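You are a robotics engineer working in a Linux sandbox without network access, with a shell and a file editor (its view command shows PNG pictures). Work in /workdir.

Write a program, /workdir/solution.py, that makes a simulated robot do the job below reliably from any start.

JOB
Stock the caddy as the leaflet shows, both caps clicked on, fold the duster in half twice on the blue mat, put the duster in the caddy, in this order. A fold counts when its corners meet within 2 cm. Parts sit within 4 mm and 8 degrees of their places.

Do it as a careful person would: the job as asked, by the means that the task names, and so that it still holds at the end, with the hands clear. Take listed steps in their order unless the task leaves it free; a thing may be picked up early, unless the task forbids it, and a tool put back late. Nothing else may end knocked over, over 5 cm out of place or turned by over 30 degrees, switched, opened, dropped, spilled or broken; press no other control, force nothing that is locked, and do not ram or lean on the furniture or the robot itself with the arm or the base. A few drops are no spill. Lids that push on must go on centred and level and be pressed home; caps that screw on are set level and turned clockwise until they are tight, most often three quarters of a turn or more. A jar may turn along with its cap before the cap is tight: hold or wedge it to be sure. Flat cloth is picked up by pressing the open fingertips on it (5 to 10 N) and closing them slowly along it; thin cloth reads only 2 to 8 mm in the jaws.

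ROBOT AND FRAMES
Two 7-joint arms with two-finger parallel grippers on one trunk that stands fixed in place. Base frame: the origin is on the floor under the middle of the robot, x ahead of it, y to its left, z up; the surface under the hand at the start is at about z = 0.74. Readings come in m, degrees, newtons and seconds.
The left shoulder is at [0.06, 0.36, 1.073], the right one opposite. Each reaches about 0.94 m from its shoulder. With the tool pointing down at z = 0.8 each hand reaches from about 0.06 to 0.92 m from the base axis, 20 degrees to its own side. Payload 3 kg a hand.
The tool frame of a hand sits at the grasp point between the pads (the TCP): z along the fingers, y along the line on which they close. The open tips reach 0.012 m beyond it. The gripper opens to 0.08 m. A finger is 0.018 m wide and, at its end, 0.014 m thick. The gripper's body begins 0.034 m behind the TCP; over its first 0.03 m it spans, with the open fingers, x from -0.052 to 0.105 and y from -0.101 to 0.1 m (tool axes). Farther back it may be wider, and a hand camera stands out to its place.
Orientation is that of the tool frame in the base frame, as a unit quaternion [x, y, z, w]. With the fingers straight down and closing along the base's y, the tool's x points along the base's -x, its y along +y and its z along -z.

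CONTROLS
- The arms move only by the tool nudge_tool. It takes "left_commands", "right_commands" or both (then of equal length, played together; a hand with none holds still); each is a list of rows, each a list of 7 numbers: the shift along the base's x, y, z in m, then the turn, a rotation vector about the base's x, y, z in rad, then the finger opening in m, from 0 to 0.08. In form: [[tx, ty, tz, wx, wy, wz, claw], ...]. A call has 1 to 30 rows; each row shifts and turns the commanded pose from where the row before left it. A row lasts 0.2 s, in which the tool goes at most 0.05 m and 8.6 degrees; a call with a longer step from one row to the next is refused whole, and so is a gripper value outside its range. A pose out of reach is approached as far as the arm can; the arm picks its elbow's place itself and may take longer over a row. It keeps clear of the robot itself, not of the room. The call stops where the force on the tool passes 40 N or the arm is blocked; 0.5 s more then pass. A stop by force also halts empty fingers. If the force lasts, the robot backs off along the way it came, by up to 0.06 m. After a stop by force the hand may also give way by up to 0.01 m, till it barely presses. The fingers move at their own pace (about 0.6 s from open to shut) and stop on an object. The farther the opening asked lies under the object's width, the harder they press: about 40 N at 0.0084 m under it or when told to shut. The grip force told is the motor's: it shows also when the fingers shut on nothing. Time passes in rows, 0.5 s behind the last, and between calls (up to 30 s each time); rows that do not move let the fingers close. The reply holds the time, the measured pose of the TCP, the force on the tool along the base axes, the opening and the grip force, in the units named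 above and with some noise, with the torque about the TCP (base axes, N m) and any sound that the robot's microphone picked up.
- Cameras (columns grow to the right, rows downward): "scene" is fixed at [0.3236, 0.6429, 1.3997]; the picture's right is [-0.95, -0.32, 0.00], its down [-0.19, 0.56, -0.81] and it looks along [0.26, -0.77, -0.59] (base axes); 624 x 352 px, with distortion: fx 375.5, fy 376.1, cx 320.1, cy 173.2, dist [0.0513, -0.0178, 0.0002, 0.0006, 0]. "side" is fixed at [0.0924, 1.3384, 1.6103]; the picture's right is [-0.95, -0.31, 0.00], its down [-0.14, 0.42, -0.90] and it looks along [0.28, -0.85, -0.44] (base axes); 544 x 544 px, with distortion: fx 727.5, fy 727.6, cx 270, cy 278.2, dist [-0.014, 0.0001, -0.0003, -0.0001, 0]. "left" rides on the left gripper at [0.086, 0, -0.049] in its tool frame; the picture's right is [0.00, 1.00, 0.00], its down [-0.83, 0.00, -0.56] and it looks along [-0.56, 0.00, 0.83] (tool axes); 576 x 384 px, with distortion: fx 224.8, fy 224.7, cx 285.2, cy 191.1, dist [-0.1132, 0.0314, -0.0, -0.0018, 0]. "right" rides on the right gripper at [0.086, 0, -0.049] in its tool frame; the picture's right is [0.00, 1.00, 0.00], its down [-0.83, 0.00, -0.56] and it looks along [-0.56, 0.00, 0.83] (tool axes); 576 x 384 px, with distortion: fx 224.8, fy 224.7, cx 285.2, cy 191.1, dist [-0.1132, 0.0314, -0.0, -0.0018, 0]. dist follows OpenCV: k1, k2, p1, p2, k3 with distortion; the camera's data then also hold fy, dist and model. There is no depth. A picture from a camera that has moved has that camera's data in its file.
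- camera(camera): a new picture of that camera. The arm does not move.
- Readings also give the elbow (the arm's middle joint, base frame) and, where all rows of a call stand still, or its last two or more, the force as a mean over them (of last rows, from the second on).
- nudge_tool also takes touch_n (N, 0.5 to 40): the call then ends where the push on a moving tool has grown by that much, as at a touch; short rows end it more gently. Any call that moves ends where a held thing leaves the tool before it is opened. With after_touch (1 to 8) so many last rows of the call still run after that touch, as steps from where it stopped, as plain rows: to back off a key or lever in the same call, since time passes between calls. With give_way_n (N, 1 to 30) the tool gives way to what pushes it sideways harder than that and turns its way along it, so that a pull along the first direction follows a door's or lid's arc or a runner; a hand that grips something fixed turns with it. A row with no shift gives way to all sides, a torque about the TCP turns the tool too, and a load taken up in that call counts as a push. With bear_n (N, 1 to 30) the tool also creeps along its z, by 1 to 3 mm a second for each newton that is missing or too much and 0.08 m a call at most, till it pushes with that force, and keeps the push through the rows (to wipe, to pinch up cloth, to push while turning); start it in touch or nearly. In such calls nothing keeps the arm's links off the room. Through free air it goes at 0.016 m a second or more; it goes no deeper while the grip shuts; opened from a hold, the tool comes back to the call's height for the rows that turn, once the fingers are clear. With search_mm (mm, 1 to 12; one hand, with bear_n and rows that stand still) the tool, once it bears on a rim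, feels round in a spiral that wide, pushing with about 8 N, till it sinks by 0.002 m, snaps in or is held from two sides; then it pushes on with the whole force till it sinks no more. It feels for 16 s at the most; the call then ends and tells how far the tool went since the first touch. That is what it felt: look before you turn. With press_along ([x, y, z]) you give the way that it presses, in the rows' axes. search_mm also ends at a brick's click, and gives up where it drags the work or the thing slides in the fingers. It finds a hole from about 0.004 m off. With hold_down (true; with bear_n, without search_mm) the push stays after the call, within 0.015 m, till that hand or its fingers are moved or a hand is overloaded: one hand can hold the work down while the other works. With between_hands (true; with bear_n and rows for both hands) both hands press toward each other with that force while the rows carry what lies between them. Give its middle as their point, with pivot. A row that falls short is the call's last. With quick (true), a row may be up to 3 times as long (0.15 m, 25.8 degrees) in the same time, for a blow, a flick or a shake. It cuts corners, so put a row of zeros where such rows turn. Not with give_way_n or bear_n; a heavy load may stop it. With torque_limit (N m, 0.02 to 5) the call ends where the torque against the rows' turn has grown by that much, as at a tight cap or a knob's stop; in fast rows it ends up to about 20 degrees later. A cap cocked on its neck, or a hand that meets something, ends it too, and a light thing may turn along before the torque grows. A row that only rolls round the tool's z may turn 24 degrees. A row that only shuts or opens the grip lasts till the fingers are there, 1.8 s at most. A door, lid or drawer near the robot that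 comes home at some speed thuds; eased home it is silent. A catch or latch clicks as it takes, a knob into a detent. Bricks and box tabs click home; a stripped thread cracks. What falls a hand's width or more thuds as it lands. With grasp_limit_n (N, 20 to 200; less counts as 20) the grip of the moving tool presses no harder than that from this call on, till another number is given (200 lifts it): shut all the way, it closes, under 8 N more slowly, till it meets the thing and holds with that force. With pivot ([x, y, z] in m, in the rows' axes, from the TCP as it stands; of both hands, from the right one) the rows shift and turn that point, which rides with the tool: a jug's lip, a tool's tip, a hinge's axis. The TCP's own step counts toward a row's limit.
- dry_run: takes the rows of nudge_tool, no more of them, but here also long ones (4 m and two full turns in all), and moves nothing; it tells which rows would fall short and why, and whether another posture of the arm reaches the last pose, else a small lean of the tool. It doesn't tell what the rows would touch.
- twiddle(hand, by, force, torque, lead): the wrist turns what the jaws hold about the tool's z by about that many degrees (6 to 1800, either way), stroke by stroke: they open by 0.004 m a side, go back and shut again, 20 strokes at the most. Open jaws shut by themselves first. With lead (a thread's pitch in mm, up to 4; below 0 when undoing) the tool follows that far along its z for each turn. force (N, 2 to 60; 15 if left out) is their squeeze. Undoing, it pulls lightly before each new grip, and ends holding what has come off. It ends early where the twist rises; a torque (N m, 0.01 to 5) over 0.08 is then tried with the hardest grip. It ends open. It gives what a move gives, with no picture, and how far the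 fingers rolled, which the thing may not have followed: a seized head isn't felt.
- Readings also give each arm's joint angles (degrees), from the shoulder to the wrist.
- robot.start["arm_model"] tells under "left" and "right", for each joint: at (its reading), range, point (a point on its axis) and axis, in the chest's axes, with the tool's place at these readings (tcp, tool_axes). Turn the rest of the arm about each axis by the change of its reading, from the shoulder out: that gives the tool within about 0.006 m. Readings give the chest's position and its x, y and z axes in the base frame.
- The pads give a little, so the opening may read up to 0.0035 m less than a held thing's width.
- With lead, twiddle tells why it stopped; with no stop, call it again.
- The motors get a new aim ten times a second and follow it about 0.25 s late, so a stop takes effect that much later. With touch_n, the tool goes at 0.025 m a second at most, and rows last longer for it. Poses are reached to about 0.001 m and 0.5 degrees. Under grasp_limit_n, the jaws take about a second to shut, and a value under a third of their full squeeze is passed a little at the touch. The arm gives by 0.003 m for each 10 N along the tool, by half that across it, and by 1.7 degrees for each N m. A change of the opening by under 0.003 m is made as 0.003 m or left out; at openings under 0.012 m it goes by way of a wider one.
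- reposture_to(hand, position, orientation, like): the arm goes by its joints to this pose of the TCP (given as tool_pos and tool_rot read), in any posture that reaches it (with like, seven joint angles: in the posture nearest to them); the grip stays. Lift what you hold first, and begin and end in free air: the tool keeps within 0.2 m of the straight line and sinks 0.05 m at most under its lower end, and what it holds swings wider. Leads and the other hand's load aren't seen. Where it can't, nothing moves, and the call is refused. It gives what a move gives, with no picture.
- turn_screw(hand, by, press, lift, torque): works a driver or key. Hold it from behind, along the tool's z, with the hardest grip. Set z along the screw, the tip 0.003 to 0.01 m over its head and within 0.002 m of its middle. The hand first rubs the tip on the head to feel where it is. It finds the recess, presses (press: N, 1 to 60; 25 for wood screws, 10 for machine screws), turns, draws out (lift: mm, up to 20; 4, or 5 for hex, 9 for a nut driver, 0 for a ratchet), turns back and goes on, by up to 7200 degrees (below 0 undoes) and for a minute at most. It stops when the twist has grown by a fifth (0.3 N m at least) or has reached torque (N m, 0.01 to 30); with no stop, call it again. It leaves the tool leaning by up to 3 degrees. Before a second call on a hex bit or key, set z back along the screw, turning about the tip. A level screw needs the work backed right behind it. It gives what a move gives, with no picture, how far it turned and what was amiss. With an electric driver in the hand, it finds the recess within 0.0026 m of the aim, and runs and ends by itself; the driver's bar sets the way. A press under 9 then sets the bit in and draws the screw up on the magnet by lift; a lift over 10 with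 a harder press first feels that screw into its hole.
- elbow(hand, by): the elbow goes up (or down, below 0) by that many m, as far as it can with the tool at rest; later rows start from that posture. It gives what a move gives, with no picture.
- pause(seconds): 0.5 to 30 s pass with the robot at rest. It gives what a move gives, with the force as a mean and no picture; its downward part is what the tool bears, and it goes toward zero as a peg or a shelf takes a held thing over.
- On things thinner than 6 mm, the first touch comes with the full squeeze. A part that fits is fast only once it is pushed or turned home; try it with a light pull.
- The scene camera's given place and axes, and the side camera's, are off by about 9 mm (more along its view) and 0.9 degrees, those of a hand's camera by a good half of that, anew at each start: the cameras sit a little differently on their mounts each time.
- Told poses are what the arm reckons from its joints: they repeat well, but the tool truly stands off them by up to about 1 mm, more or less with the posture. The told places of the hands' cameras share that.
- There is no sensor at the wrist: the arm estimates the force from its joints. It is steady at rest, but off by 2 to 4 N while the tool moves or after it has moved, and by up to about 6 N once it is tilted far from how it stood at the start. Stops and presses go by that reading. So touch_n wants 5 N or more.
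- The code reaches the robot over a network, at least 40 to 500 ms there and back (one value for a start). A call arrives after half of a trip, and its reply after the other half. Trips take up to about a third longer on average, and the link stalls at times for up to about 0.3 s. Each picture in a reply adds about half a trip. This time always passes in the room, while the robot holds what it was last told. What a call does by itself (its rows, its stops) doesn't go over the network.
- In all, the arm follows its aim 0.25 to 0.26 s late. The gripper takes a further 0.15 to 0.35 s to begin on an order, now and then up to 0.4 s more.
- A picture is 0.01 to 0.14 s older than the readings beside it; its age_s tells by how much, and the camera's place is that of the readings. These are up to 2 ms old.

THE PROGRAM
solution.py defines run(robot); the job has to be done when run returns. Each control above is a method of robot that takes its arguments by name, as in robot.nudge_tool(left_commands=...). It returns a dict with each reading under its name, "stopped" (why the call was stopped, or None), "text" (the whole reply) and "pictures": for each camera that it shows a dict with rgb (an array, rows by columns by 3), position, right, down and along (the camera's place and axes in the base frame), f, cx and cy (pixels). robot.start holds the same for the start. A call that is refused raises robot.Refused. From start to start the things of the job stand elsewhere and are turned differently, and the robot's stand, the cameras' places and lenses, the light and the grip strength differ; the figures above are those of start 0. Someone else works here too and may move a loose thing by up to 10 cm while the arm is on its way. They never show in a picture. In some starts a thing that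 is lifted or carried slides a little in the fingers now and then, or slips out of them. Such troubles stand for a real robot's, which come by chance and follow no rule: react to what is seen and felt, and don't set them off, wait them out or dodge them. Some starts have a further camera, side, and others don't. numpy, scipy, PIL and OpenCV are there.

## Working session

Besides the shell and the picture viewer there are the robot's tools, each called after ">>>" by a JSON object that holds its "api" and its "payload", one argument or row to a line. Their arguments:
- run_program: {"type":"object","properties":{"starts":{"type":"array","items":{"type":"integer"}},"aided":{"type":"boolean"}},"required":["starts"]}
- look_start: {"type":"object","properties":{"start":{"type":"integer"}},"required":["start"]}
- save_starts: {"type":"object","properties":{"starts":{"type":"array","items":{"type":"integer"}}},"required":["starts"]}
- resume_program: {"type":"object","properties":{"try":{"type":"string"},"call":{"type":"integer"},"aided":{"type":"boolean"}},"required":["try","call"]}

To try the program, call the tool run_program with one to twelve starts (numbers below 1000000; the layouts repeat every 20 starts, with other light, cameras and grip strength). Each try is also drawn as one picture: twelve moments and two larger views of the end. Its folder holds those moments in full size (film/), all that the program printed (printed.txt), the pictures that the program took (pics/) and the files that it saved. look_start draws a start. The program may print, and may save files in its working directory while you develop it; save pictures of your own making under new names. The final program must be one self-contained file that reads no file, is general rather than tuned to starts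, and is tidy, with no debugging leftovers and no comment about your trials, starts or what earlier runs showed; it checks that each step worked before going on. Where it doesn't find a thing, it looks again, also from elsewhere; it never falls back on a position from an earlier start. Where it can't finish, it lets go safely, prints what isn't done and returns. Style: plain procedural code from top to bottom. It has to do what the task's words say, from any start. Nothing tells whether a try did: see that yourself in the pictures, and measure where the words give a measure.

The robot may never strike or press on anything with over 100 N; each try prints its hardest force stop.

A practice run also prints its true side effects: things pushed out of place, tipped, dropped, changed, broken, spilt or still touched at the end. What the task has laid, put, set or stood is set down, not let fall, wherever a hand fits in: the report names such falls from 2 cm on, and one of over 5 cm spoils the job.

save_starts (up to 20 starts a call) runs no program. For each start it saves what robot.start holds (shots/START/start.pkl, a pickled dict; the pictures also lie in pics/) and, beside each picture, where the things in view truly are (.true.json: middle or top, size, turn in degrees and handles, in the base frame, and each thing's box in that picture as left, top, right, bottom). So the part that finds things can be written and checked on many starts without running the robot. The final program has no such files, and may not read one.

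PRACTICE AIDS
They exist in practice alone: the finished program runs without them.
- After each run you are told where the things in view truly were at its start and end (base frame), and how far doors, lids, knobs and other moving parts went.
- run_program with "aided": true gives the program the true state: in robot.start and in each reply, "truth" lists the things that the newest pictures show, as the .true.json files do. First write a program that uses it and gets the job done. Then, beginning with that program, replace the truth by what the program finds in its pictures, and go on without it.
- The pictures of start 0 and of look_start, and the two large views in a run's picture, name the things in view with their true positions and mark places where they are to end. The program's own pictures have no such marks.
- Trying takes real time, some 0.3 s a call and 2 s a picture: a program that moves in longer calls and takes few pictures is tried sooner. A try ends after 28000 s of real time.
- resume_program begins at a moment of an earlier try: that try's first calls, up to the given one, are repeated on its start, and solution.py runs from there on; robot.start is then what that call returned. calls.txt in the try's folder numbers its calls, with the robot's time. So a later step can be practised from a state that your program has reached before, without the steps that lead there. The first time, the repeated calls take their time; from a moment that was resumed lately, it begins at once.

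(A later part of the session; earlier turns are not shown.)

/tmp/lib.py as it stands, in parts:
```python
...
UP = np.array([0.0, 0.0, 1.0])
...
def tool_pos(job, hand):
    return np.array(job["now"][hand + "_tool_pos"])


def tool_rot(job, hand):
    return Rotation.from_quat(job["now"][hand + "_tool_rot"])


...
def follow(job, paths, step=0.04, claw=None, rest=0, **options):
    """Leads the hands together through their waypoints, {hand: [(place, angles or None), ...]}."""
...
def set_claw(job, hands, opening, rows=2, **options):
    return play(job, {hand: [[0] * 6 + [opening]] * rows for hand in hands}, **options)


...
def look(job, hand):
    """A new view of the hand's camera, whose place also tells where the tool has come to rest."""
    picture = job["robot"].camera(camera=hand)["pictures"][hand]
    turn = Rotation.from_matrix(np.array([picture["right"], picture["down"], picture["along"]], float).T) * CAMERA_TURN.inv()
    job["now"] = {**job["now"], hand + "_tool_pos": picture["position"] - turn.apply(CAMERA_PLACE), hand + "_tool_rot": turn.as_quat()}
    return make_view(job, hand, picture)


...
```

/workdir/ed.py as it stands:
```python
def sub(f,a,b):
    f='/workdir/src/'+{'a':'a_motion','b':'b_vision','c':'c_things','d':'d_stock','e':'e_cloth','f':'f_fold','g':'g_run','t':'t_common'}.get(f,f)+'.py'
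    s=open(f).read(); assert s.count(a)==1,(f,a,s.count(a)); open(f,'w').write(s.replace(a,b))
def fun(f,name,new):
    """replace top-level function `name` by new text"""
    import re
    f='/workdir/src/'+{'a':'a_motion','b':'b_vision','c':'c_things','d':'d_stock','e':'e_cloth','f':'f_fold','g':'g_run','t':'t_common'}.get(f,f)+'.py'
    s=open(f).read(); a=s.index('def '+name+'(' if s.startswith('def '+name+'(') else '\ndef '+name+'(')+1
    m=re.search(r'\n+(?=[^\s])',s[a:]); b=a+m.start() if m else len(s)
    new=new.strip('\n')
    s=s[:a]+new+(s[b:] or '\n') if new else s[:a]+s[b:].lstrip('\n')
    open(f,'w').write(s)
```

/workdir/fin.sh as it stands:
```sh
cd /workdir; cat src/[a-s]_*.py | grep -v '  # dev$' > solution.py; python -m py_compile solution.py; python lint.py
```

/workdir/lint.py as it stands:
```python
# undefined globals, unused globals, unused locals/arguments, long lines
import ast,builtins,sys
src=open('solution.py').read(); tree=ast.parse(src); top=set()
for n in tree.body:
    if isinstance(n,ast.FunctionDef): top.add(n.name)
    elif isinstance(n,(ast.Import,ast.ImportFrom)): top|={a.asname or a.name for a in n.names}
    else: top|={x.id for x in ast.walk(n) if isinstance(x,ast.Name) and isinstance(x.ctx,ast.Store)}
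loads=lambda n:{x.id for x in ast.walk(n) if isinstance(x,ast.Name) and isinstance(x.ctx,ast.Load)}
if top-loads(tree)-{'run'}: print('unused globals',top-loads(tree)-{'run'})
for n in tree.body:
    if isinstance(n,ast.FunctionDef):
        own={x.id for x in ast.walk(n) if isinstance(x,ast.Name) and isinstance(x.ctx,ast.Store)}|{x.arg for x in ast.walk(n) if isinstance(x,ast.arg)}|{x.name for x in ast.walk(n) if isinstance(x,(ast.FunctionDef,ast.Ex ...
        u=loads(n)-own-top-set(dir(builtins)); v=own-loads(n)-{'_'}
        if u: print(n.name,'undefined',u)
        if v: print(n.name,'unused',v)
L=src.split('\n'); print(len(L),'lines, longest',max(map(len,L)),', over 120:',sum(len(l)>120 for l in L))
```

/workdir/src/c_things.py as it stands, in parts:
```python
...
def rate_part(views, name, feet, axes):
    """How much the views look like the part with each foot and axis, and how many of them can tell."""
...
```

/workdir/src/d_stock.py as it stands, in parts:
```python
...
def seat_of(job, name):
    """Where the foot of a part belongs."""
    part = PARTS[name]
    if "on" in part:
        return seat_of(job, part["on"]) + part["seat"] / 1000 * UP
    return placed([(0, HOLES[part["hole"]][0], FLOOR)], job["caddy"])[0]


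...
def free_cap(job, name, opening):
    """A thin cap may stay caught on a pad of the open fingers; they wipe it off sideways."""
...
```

```bash
cd /workdir && python - <<'E'
from ed import *
fun('d','free_cap','''def free_cap(job, name, opening):
    """A thin cap may stay caught on a pad of the open fingers; they wipe it off sideways."""
    place, (ahead, aside) = tool_pos(job, "right"), tool_rot(job, "right").apply(np.eye(3)[:2])
    feet = seat_of(job, name) + np.outer((0, -0.013, 0.013), aside)
    for _ in range(3):
        ratings = rate_part([look(job, "right")], name, feet, UP)[0]
        print("  free", ratings.round(2))  # dev
        if ratings[0] > ratings.max() - 0.03:
            break
        follow(job, {"right": [(place + k * ahead, None) for k in (0, 0.008, -0.008, 0)]}, step=0.003, claw=opening - 0.018)
        set_claw(job, ["right"], opening)
''')
E
printf '\nCYCLES=1\ndef extra(job): pass\n' > src/t_all.py; cat src/e_cloth.py
```

```text
# ---------------------------------------------------------------- spreading the duster

DUSTER_SIDE = 0.272
PINCH = 0.03                     # the opening with which the fingertips are set on the cloth
WIDE_PINCH = 0.044
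ANY_TURN = (0, 25, -25, 45, -45, 70, -70, 90, -90, 135, -135, 180)


def work_line(job):
    """How far from the mat's right edge the middle of the free part of the mat lies."""
    caddy = placed(grid((BLOCK_HALF[0], TRAY_MIDDLE - BLOCK_HALF[1]), (-BLOCK_HALF[1], BLOCK_HALF[1]), 0), job["caddy"])
    return max((on_mat(job, caddy)[:, 1].max() + MAT_SIZE[1]) / 2, MAT_SIZE[1] - 0.18)


def work_front(job):
    """How far from the mat's near edge the spread duster is to begin."""
    return np.clip(on_mat(job, job["leaflet"])[0] - 0.35, 0.035, max(0.05, 0.31 - job["mat"][0]))


def area_of(outline):
    return cv2.contourArea(outline.astype(np.float32), True)


def duster_outline(job, view, height):
    """The duster's outline, anticlockwise in steps of 2 mm, or None."""
    ahead, left = np.arange(-0.1, 0.62, 0.001), np.arange(-0.02, MAT_SIZE[1] + 0.05, 0.001)
    pixels = project(view, placed(grid(ahead, left, height), job["mat"])).reshape(len(ahead), len(left), 2)
    yellow = sample(view["masks"]["yellow"], pixels) > 0.5
    yellow = cv2.morphologyEx(yellow.astype(np.uint8), cv2.MORPH_OPEN, np.ones((3, 3)))
    yellow = cv2.morphologyEx(yellow, cv2.MORPH_CLOSE, np.ones((5, 5)))
    contour = max(cv2.findContours(yellow, cv2.RETR_EXTERNAL, cv2.CHAIN_APPROX_NONE)[0], key=cv2.contourArea, default=None)
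    if contour is None or cv2.contourArea(contour) < 3000:
        return None
    line = placed(np.c_[ahead[contour[:, 0, 1]], left[contour[:, 0, 0]], np.zeros(len(contour))], job["mat"])[:, :2]
    line = ndimage.gaussian_filter1d(line[::int(np.sign(area_of(line)))], 1.5, axis=0, mode="wrap")
    along = np.cumsum(np.linalg.norm(line - np.roll(line, 1, axis=0), axis=1))
    steps = np.arange(0, along[-1], 0.002)
    return np.c_[np.interp(steps, along, line[:, 0], period=along[-1]), np.interp(steps, along, line[:, 1], period=along[-1])]


def look_down(job, xy, height):
    """A view with the right hand's camera straight above this place."""
    yaw = min(165, middle_yaw("right", xy) + 110)
    return look_from(job, xy - facing(yaw, -24).apply(CAMERA_PLACE)[:2], height, yaw, -24)


def free_fingers(job, hand, lean):
    """Tips the hand low over the mat and draws it aside, which sheds the duster if it has caught on a finger."""
    park(job, HANDS[hand == "left"])
    spot = mat_point(job, work_front(job) + 0.12, work_line(job) - 0.04)
    yaw = middle_yaw(hand, spot)
    aside = spot - 0.08 * np.sign(lean) * heading(yaw)
    travel(job, hand, at(spot, 0.3), yaw, OPEN)
    follow(job, {hand: [(at(spot, 0.1), yaw), (at(spot, 0.1), (yaw, lean)), (at(aside, 0.1), None), (at(aside, 0.2), None)]})
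    park(job, "left")


def see_duster(job, level=0.002):
    """The duster's outline, which lies so high, as seen from above it."""
    park(job, "left")
    for lean in (-45, 45) * 3:
        job["claw"]["right"] = OPEN
        view = look_down(job, job["duster"], 0.33)
        outline = duster_outline(job, view, level)
        jaws = tool_pos(job, "right") + tool_rot(job, "right").apply(grid(0, np.linspace(-0.04, 0.04, 17), (-0.012, -0.004)))
        caught = sample(view["masks"]["yellow"], project(view, jaws)[:, None]).mean() > 0.1
        if caught or outline is None:
            print("  lost", caught)  # dev
            free_fingers(job, "right" if caught else "left", lean)
            job["duster"] = mat_point(job, 0.2, 0.5 if lean < 0 else 0.3)
            continue
        aim, job["duster"] = job["duster"], (outline.min(axis=0) + outline.max(axis=0)) / 2
        if np.linalg.norm(job["duster"] - aim) < 0.06:
            job["view"] = view; report(job, outline)  # dev
            return outline
    raise RuntimeError("the duster was not found")


def tips_of(outline):
    """The outline's outward corners, each with how much it looks like a corner of the cloth itself."""
    def turning(reach):
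        before, after = outline - np.roll(outline, reach, axis=0), np.roll(outline, -reach, axis=0) - outline
        return wrap(bearing(after.T) - bearing(before.T)), after - before

    (near, _), (middle, inward), (far, _) = turning(5), turning(11), turning(20)
    sharp = near + middle
    tips = []
    for index in np.flatnonzero((sharp == ndimage.maximum_filter1d(sharp, 15, mode="wrap")) & (middle > 25)):
        square = np.exp(-((middle[index] - 88) / 22) ** 2 - ((far[index] - middle[index] - 3) / 25) ** 2
                        - (max(middle[index] - near[index] - 8, 0) / 20) ** 2)
        tips.append({"index": index, "place": outline[index], "inward": unit(inward[index]), "turn": middle[index],
                     "corner": max(square, 0.45 * np.clip((middle[index] - 40) / 60, 0, 1))})
    return tips


def edge_between(outline, first, second):
    """The outline from one tip to the next, and how straight it runs."""
    edge = np.roll(outline, -first["index"], axis=0)[:(second["index"] - first["index"]) % len(outline) + 1]
    bulge = (edge - edge[0]) @ heading(bearing(edge[-1] - edge[0]) - 90)
    return edge, np.exp(-(bulge.max() / 0.012) ** 2 - (bulge.min() / 0.025) ** 2)


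def pair_merit(outline, first, second):
    """How much it promises to lift the duster by two tips, the second of which follows the first."""
    length = np.linalg.norm(second["place"] - first["place"])
    corners = first["corner"] + second["corner"] + 2 * first["corner"] * second["corner"]
    return ((0.1 < length < DUSTER_SIDE + 0.012) * (0.15 + corners) * (0.25 + edge_between(outline, first, second)[1])
            * (0.1 + length) * 0.6 ** (first["tried"] + second["tried"]))


def tilted(angles, way, tilt):
    """The angles with the fingertips swung that way by so many degrees."""
    swing = Rotation.from_rotvec(tilt * np.append(heading(bearing(way) - 90), 0), degrees=True)
    yaw, pitch, roll = (swing * facing(*angles) * DOWN.inv()).as_euler("ZYX", degrees=True)
    return np.array([angles[0] + wrap(yaw - angles[0]), -pitch, roll])


def workable(poses):
    """The hands' poses, tilted as far as it takes to reach them and to keep the arms apart."""
    middle, options = np.mean([place for place, _ in poses.values()], axis=0), []
    for inward in range(0, 31, 5):
        option = {}
        for hand, (place, angles) in poses.items():
            angles = tilted(angles, middle - place, inward)
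            option[hand] = place, max((tilted(angles, place - SHOULDERS[hand], tilt) for tilt in (0, 8, -8, 16, -16, 24, -24, 32, 40)),
                                      key=lambda angles: min(spare_reach(hand, place, angles), 0.012))
        gap = clearance("right", *option["right"], 0, arm_balls("left", *option["left"])) if len(poses) == 2 else 1
        options.append((gap, option))
        if gap > 0.01:
            break
    return max(options, key=lambda option: option[0])[1]


def carry(job, way, **options):
    """Leads the hands through a list of their poses."""
    return follow(job, {hand: [poses[hand] for poses in way] for hand in way[0]}, **options)


def plan_hands(job, spots, yaws, opening, turns=(0, 180)):
    """The cost and the angles with which the hands best work at their spots, near their yaws; None if they cannot."""
    points, options = obstacles(job), {}
    for hand, spot in spots.items():
        place, options[hand] = at(spot, TIP), []
        for turn, lean in grid(turns, (0, 10, 20, -10, -20, -30)):
            off_middle = wrap(yaws[hand] + turn - middle_yaw(hand, place))
            angles = np.array([middle_yaw(hand, place) + off_middle, lean, 0])
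            bend = wrist_bend(hand, place, angles)
            if (min(spare_reach(hand, place + rise * UP, angles) for rise in (0, 0.08)) > 0.005 and (bend > -6 or len(spots) == 1)
                    and room_around(job, hand, place, angles, opening, points) > 0.008):
                askew = abs(turn if len(spots) == 2 else wrap(turn, 180))
                options[hand].append((askew / 90 + abs(lean) / 60 + abs(off_middle) / 2000 + np.clip(17 - bend, 0, 15) / 15, angles))
        options[hand].sort(key=lambda option: option[0])
    if len(spots) == 1:
        return next(((cost, {hand: angles}) for cost, angles in options[hand]), None)
    plans = []
    for left_cost, left in options["left"][:20]:
        balls = arm_balls("left", at(spots["left"], TIP), left)
        for right_cost, right in options["right"][:20]:
            gap = clearance("right", at(spots["right"], TIP), right, opening, balls)
            if gap > 0.01:
                plans.append((left_cost + right_cost + 25 * max(0.02 - gap, 0), {"left": left, "right": right}))
    return min(plans, key=lambda plan: plan[0], default=None)


def plan_one_hand(job, spot, yaw, opening, turns=(0, 180)):
    """The hand that best works alone at the spot and its angles, or None."""
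    plans = [(plan[0] + 0.2 * (hand == "left"), hand, plan[1][hand]) for hand in HANDS
             if (plan := plan_hands(job, {hand: spot}, {hand: yaw}, opening, turns))]
    return min(plans, key=lambda plan: plan[0])[1:] if plans else None


def hover_over(job, spots, angles, opening):
    """Brings the hands just above their spots, and the other one out of the way; returns whether they got there."""
    for hand in HANDS:
        if hand not in spots:
            park(job, hand)
    for hand in sorted(spots, reverse=True):
        first = beside(spots["left"], spots["right"]) if hand == "left" and len(spots) == 2 else spots[hand]
        if travel(job, hand, at(first, 0.1), angles[hand], opening):
            return False
    follow(job, {hand: [(at(spot, height), angles[hand]) for height in (0.1, 0.04)] for hand, spot in spots.items()}, step=0.025)
    return all(np.linalg.norm(tool_pos(job, hand)[:2] - spot) < 0.006 for hand, spot in spots.items())


def beside(left, right):
    """Where the left hand waits while the right one comes or goes."""
    away = left + 0.12 * unit(unit(left - right) + (0, 1)) - SHOULDERS["left"][:2]
    return SHOULDERS["left"][:2] + unit(away) * np.clip(np.linalg.norm(away), 0.36, 0.76)


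def press_on(job, hands, force):
    """Sets the fingertips on the cloth with this force or a little more."""
    lift_to(job, hands, TIP + 0.001, step=0.005, touch_n=6)
    for _ in range(10):
        hands = [hand for hand in hands if tool_force(job, hand)[2] < force]
        rows = {}
        for hand in hands:
            push = tool_force(job, hand)[2]
            gap = np.clip(tool_pos(job, hand)[2] - TABLE - TIP - 0.002, 0, 0.003) * (push < 2.5)
            rows[hand] = [[0, 0, -down, 0, 0, 0, job["claw"][hand]] for down in (gap + 0.0003 * (force + 3 - push), 0)]
        if not rows or play(job, rows):
            break


def pinch(job, spots, angles, opening):
    """Pinches up the top layer at the spots; returns whether every hand has got hold of it."""
    if not hover_over(job, spots, angles, opening):
        return False
    for deeper in (0, 0.006, 0.012):
        empty = [hand for hand in spots if not holds_cloth(job, hand)]
        if not empty:
            break
        if deeper:
            follow(job, {hand: [(at(spots[hand] + deeper * unit(job["duster"] - spots[hand]), 0.04), None)] for hand in empty},
                   claw=opening + deeper, rest=2)
        press_on(job, empty, 6)
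        closing = [[0] * 6 + [width] for width in np.linspace(opening + deeper, 0, 8)[1:]]
        shut_and_lift(job, {hand: closing for hand in empty})
    return all(holds_cloth(job, hand) for hand in spots)


def scoop(job, edges, inward, angles, depth, thick):
    """One finger of each hand holds the cloth down while the other pushes all layers of its edge up against it."""
    def pose(hand, opening):
        roll = np.degrees(thick / max(opening + 0.014, 0.032))
        return at(edges[hand] + (depth + wider - opening / 2) * inward, -opening / 2 * np.radians(roll)), rolled(angles[hand], inward, roll)

    def row(hand, before, after):
        (start, start_angles), (end, end_angles) = pose(hand, before), pose(hand, after)
        return [*(end - start), *(facing(*end_angles) * facing(*start_angles).inv()).as_rotvec(), after]

    for wider in (0, 0.003, 0.006):
        openings = np.linspace(depth + 0.012 + 2 * wider, 0.004, 11)[[0, 0, *range(11)]]
        poses = {hand: pose(hand, openings[0]) for hand in edges if not holds_cloth(job, hand)}
        if not poses:
            break
        if wider:
            follow(job, {hand: [(at(place, 0.04), turn)] for hand, (place, turn) in poses.items()}, claw=openings[0], rest=3)
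        elif not hover_over(job, {hand: poses[hand][0][:2] for hand in edges}, {hand: poses[hand][1] for hand in edges}, openings[0]):
            break
        press_on(job, poses, 6)
        shut_and_lift(job, {hand: [row(hand, *pair) for pair in zip(openings, openings[1:])] + [[0] * 7] for hand in poses})
    return all(holds_cloth(job, hand) for hand in edges)


def shut_and_lift(job, rows):
    if play(job, rows, grasp_limit_n=200):
        set_claw(job, rows, 0)
    f = [round(tool_force(job, hand)[2]) for hand in rows]  # dev
    lift_to(job, rows, 0.034, step=0.01, rest=2)
    print("  took", job["now"]["clock"], len(next(iter(rows.values()))), {hand[0]: jaw_width(job, hand) for hand in rows}, f)  # dev


def holds_cloth(job, hand):
    return job["claw"][hand] == 0 and jaw_width(job, hand) > 0.0008


def let_go(job, hands, opening=PINCH):
    set_claw(job, hands, opening)
    lift_to(job, hands, max(0.08, *(tool_pos(job, hand)[2] - TABLE for hand in hands)), step=0.02)


def withdraw(job, hands):
    if len(hands) == 2:
        move(job, "left", at(beside(*(tool_pos(job, hand)[:2] for hand in HANDS)), max(0.12, tool_pos(job, "left")[2] - TABLE)))
    park(job, "left")


def lay_out(job, hands):
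    """Lifts the held duster till it hangs free, and draws it toward the robot while it sinks; returns why that stopped."""
    angles = {hand: tool_angles(job, hand) for hand in hands}
    middle, line = np.mean([tool_pos(job, hand)[:2] for hand in hands], axis=0), work_line(job)
    offsets = {hand: tool_pos(job, hand)[:2] - middle for hand in hands}
    both = len(hands) == 2
    turn = wrap(job["mat"][2] + 90 - bearing(offsets["left"])) if both else 0
    length = 0.27 if both else 0.34
    front = work_front(job)
    far = min(on_mat(job, job["leaflet"])[0] - 0.03, front + 0.11 + length)

    def poses(centre, height, share=1):
        legs = {}
        for hand in hands:
            place = at(centre + placed([(*offsets[hand], 0)], (0, 0, share * turn))[0, :2], height)
            yaw = np.clip(angles[hand][0] + share * turn, *middle_yaw(hand, place) + np.array([-115, 115]))
            legs[hand] = place, np.array([yaw, *angles[hand][1:] * (1 - share)])
        return workable(legs)

    start = mat_point(job, front + 0.2, line)
    rise = [poses(middle, height, 0) for height in (0.1, 0.2)]
    if carry(job, rise + [poses(middle + k * (start - middle), length + 0.06, k) for k in (0, 0.25, 0.5, 0.75, 1)], step=0.03):
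        return job["now"]["stopped"]
    if both:
        for hand in hands:
            offsets[hand] = 0.123 * unit(offsets[hand])
        follow(job, {hand: [(place, None)] for hand, (place, _) in poses(start, length + 0.06).items()}, step=0.003, touch_n=6)
        half = np.linalg.norm(tool_pos(job, "left") - tool_pos(job, "right")) / 2 - 0.003
        half -= TIP * np.mean([np.linalg.norm(tool_rot(job, hand).apply(UP)[:2]) for hand in hands])
        offsets = {hand: half * unit(offset) for hand, offset in offsets.items()}
        print("  stretched", round(2 * half, 3), [jaw_width(job, hand) for hand in hands])  # dev
    job["duster"] = mat_point(job, front + length / 2, line)
    descent = ((far - 0.01, length), (front + length - 0.05, length - 0.05), (front + 0.025, 0.028))
    return (carry(job, [poses(start, length + 0.06), poses(mat_point(job, far, line), length + 0.04)], step=0.03, rest=4)
            or carry(job, [poses(mat_point(job, ahead, line), height) for ahead, height in descent], step=0.025))


def spot_inside(outline, place, depth=0.023):
    """The point nearest to the place that lies so deep inside the outline, or as deep as it can."""
    spots = place + grid(*[np.arange(-0.06, 0.061, 0.002)] * 2)
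    depths = np.array([cv2.pointPolygonTest(outline.astype(np.float32), tuple(spot), True) for spot in spots])
    return spots[np.argmin(np.linalg.norm(spots - place, axis=1) + 4 * np.maximum(depth - depths, 0))]


def grips_for(outline, first, second):
    """The ways to take two tips, the better first: their spots, and for a scoop the way into the cloth."""
    edge, straight = edge_between(outline, first, second)
    grips = [([first["spot"], second["spot"]], None)]
    if straight > 0.3 and not first["tried"] + second["tried"] and area_of(outline) > 0.3 * DUSTER_SIDE ** 2:
        along = (edge - edge[0]) @ unit(edge[-1] - edge[0])
        grips.insert(0, (edge[(along > 0.014) & (along < along[-1] - 0.014)][[0, -1]], heading(bearing(edge[-1] - edge[0]) + 90)))
    return grips


def tries_at(job, spot):
    """How often the duster has been taken hold of about here, one time after the other."""
    return sum(np.linalg.norm(spot - other) < 0.045 for other in job["tried"])


def choose_grip(job, outline):
    """Where the hands are to take hold of the duster next, their angles, and the way of the scoop or None for a pinch."""
    tips = tips_of(outline)
    for tip in tips:
        tip["spot"] = spot_inside(outline, tip["place"])
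        tip["tried"] = tries_at(job, tip["spot"])
    pairs = sorted(((pair_merit(outline, first, second), i, k) for i, first in enumerate(tips) for k, second in enumerate(tips)), reverse=True)
    best, grip = 0.04, None
    for merit, i, k in pairs[:8]:
        for rank, (ends, inward) in enumerate(grips_for(outline, tips[i], tips[k]) if merit > best else []):
            for left, right in (ends, ends[::-1]):
                way, spots = bearing(left - right), {"left": left, "right": right}
                if merit / (1 + rank) > best and abs(wrap(way - 90)) < 110:
                    plan = plan_hands(job, spots, {"left": way + 180, "right": way}, WIDE_PINCH, ANY_TURN if inward is None else (0, 180))
                    worth = merit / (1 + rank + 0.2 * plan[0] + 0.002 * abs(wrap(way - 90))) if plan else 0
                    if worth > best:
                        best, grip = worth, (spots, plan[1], inward)
    print(" pairs", [round(float(m), 2) for m, i, k in pairs[:3]], round(best, 2), grip and grip[2] is not None)  # dev
    if grip:
        return grip
    middle = outline.mean(axis=0)
    for tip in sorted(tips, key=lambda tip: -0.6 ** tip["tried"] * (tip["corner"] + 8 * np.linalg.norm(tip["place"] - middle))):
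        plan = plan_one_hand(job, tip["spot"], bearing(tip["inward"]), PINCH, ANY_TURN)
        if plan:
            return {plan[0]: tip["spot"]}, {plan[0]: plan[1]}, None
    raise RuntimeError("the duster is out of reach")


def lift_and_lay(job, outline):
    """Takes the duster by two tips or by one and lays it out anew, unless a scoop has caught more than one layer."""
    spots, angles, inward = choose_grip(job, outline)
    draw(job, outline, spots, angles, inward)  # dev
    if inward is None:
        pinch(job, spots, angles, PINCH)
    else:
        scoop(job, spots, inward, angles, 0.024, 0.0014)
    doubled = inward is not None and max(jaw_width(job, hand) for hand in spots) > 0.0028
    failed = [spot for hand, spot in spots.items() if doubled or not holds_cloth(job, hand)]
    if failed:
        job["tried"] += failed
    else:
        if lay_out(job, list(spots)) and len(spots) == 2:
            free = "left" if holds_cloth(job, "right") else "right"
            set_claw(job, [free], PINCH)
            park(job, free)
            del spots[free]
            lay_out(job, list(spots))
        job["tried"] = [tool_pos(job, hand)[:2] for hand, spot in spots.items() for _ in range(1 + tries_at(job, spot))]
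    let_go(job, spots)
    withdraw(job, spots)


def corners_of(outline, yaw=0):
    """Where the four sides of the outline meet, looking toward yaw: near right, far right, far left, near left."""
    box = cv2.boxPoints(cv2.minAreaRect(outline.astype(np.float32))).astype(float)
    box = box[::int(np.sign(area_of(box)))]
    box = np.roll(box, -np.argmax([unit(side) @ heading(yaw) for side in np.roll(box, -1, axis=0) - box]), axis=0)
    lines = []
    for start, end in zip(box, np.roll(box, -1, axis=0)):
        way = bearing(end - start)
        share = (outline - start) @ heading(way) / np.linalg.norm(end - start)
        inward = (outline - start) @ heading(way + 90)
        side = outline[(np.abs(share - 0.5) < 0.36) & (inward < inward.max() / 2)]
        side = side if len(side) > 5 else np.array([start, end])
        dx, dy, x, y = cv2.fitLine(1000 * side.astype(np.float32), cv2.DIST_HUBER, 0, 0.01, 0.01).ravel()
        lines.append((-dy, dx, (dx * y - dy * x) / 1000))
    lines = np.array(lines, float)
    return np.array([np.linalg.lstsq(lines[[i - 1, i], :2], lines[[i - 1, i], 2], rcond=None)[0] for i in range(4)])


def sides_of(corners):
    """The lengths of the right, far, left and near side."""
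    return np.linalg.norm(np.roll(corners, -1, axis=0) - corners, axis=1)


def missing_at(outline, corners):
    """How far each corner lies outside the outline."""
    return np.array([-cv2.pointPolygonTest(outline.astype(np.float32), tuple(corner), True) for corner in corners])


def rolled(angles, way, roll):
    """The angles rolled so that the finger that lies toward way is the higher one."""
    return np.array([*angles[:2], roll * np.sign(heading(angles[0] + 90) @ way)])


def sweep(job, ends, ways, angles):
    """One finger holds the cloth while the other strokes it out to its edge, which turns back what lies folded over."""
    starts = {hand: ends[hand] - OPEN * ways[hand] for hand in ends}
    follow(job, {hand: [(at(starts[hand], 0.06), rolled(angles[hand], ways[hand], 1.5))] for hand in ends}, claw=0.012, rest=2)
    lift_to(job, ends, 0.03)
    press_on(job, ends, 3)
    play(job, {hand: [[*0.0034 * ways[hand], 0, 0, 0, 0, opening] for opening in np.linspace(0.0188, OPEN, 10)]
               + [[0] * 6 + [OPEN]] for hand in ends}, bear_n=4)
    lift_to(job, ends, 0.07, step=0.02)


def smooth(job, end, way):
    """Strokes the cloth out to this point of its edge with one hand."""
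    spot = end - 0.06 * way
    plan = plan_one_hand(job, spot, bearing(way) + 90, OPEN)
    if plan:
        hand, angles = plan
        park(job, HANDS[hand == "left"])
        if not travel(job, hand, at(spot, 0.08), angles, 0.012):
            sweep(job, {hand: end}, {hand: way}, {hand: angles})


def smooth_corner(job, corners, i, missing):
    way = unit(unit(corners[i] - corners[i - 1]) + unit(corners[i] - corners[i - 3]))
    smooth(job, corners[i] - max(0, 2 * missing - 0.055) * way, way)


def lies_square(job, outline):
    """Whether the duster lies nearly open and square to the mat."""
    corners = corners_of(outline)
    askew = wrap(bearing((np.roll(corners, -1, axis=0) - corners).T) - job["mat"][2], 90)
    print("  spread?", askew.round(), (1000 * missing_at(outline, corners)).round(), round(area_of(outline) / DUSTER_SIDE ** 2, 2))  # dev
    return (sides_of(corners).min() > 0.21 and np.abs(askew).max() < 15 and np.ptp(askew) < 10
            and area_of(outline) > 0.9 * area_of(corners) and missing_at(outline, corners).max() < 0.055)


def spread_duster(job):
    """Lifts, lays out and smooths the duster until it lies flat; returns its outline."""
    strokes, uncurled = 0, False
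    for attempt in range(40):
        outline = see_duster(job)
        if over_caddy(job, outline).any():
            shake_out(job, outline)
            continue
        if lies_square(job, outline):
            corners, leeway = corners_of(outline), 0.00025 * attempt
            missing = missing_at(outline, corners)
            whole = sides_of(corners).min() > DUSTER_SIDE - 0.012 - leeway and area_of(outline) > (DUSTER_SIDE - 0.007 - leeway) ** 2
            if whole and uncurled and missing.max() < 0.006 + 0.001 * strokes + leeway:
                return outline
            # The near corners, by which it was held, may be curled up although they look whole from above.
            ears = [i for i in (1, 2) if missing[i] > (0.006 if whole else 0.012)]
            ears += [i for i in (3, 0) if whole and (missing[i] > 0.006 or not uncurled)]
            if ears and strokes < 1 + whole:
                strokes, uncurled = strokes + 1, whole
                for i in ears:
                    smooth_corner(job, corners, i, missing[i])
                continue
        strokes, uncurled = 0, False
        lift_and_lay(job, outline)
    raise RuntimeError("the duster does not lie flat")
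```

```bash
cd /workdir && sh fin.sh && wc -l solution.py && grep -n "print\|# dev\|truth" solution.py; rm -rf src_bak12; cp -r src src_bak12; cp solution.py src_bak12/solution_086.py
```

```text
1915 lines, longest 143 , over 120: 70
1914 solution.py
1908:        print(f"Stopped: {trouble}.")
1912:            print(f"Not done: the {name} is not in its place.")
1914:        print("Not done: the duster does not lie in the caddy with its corners together.")
```

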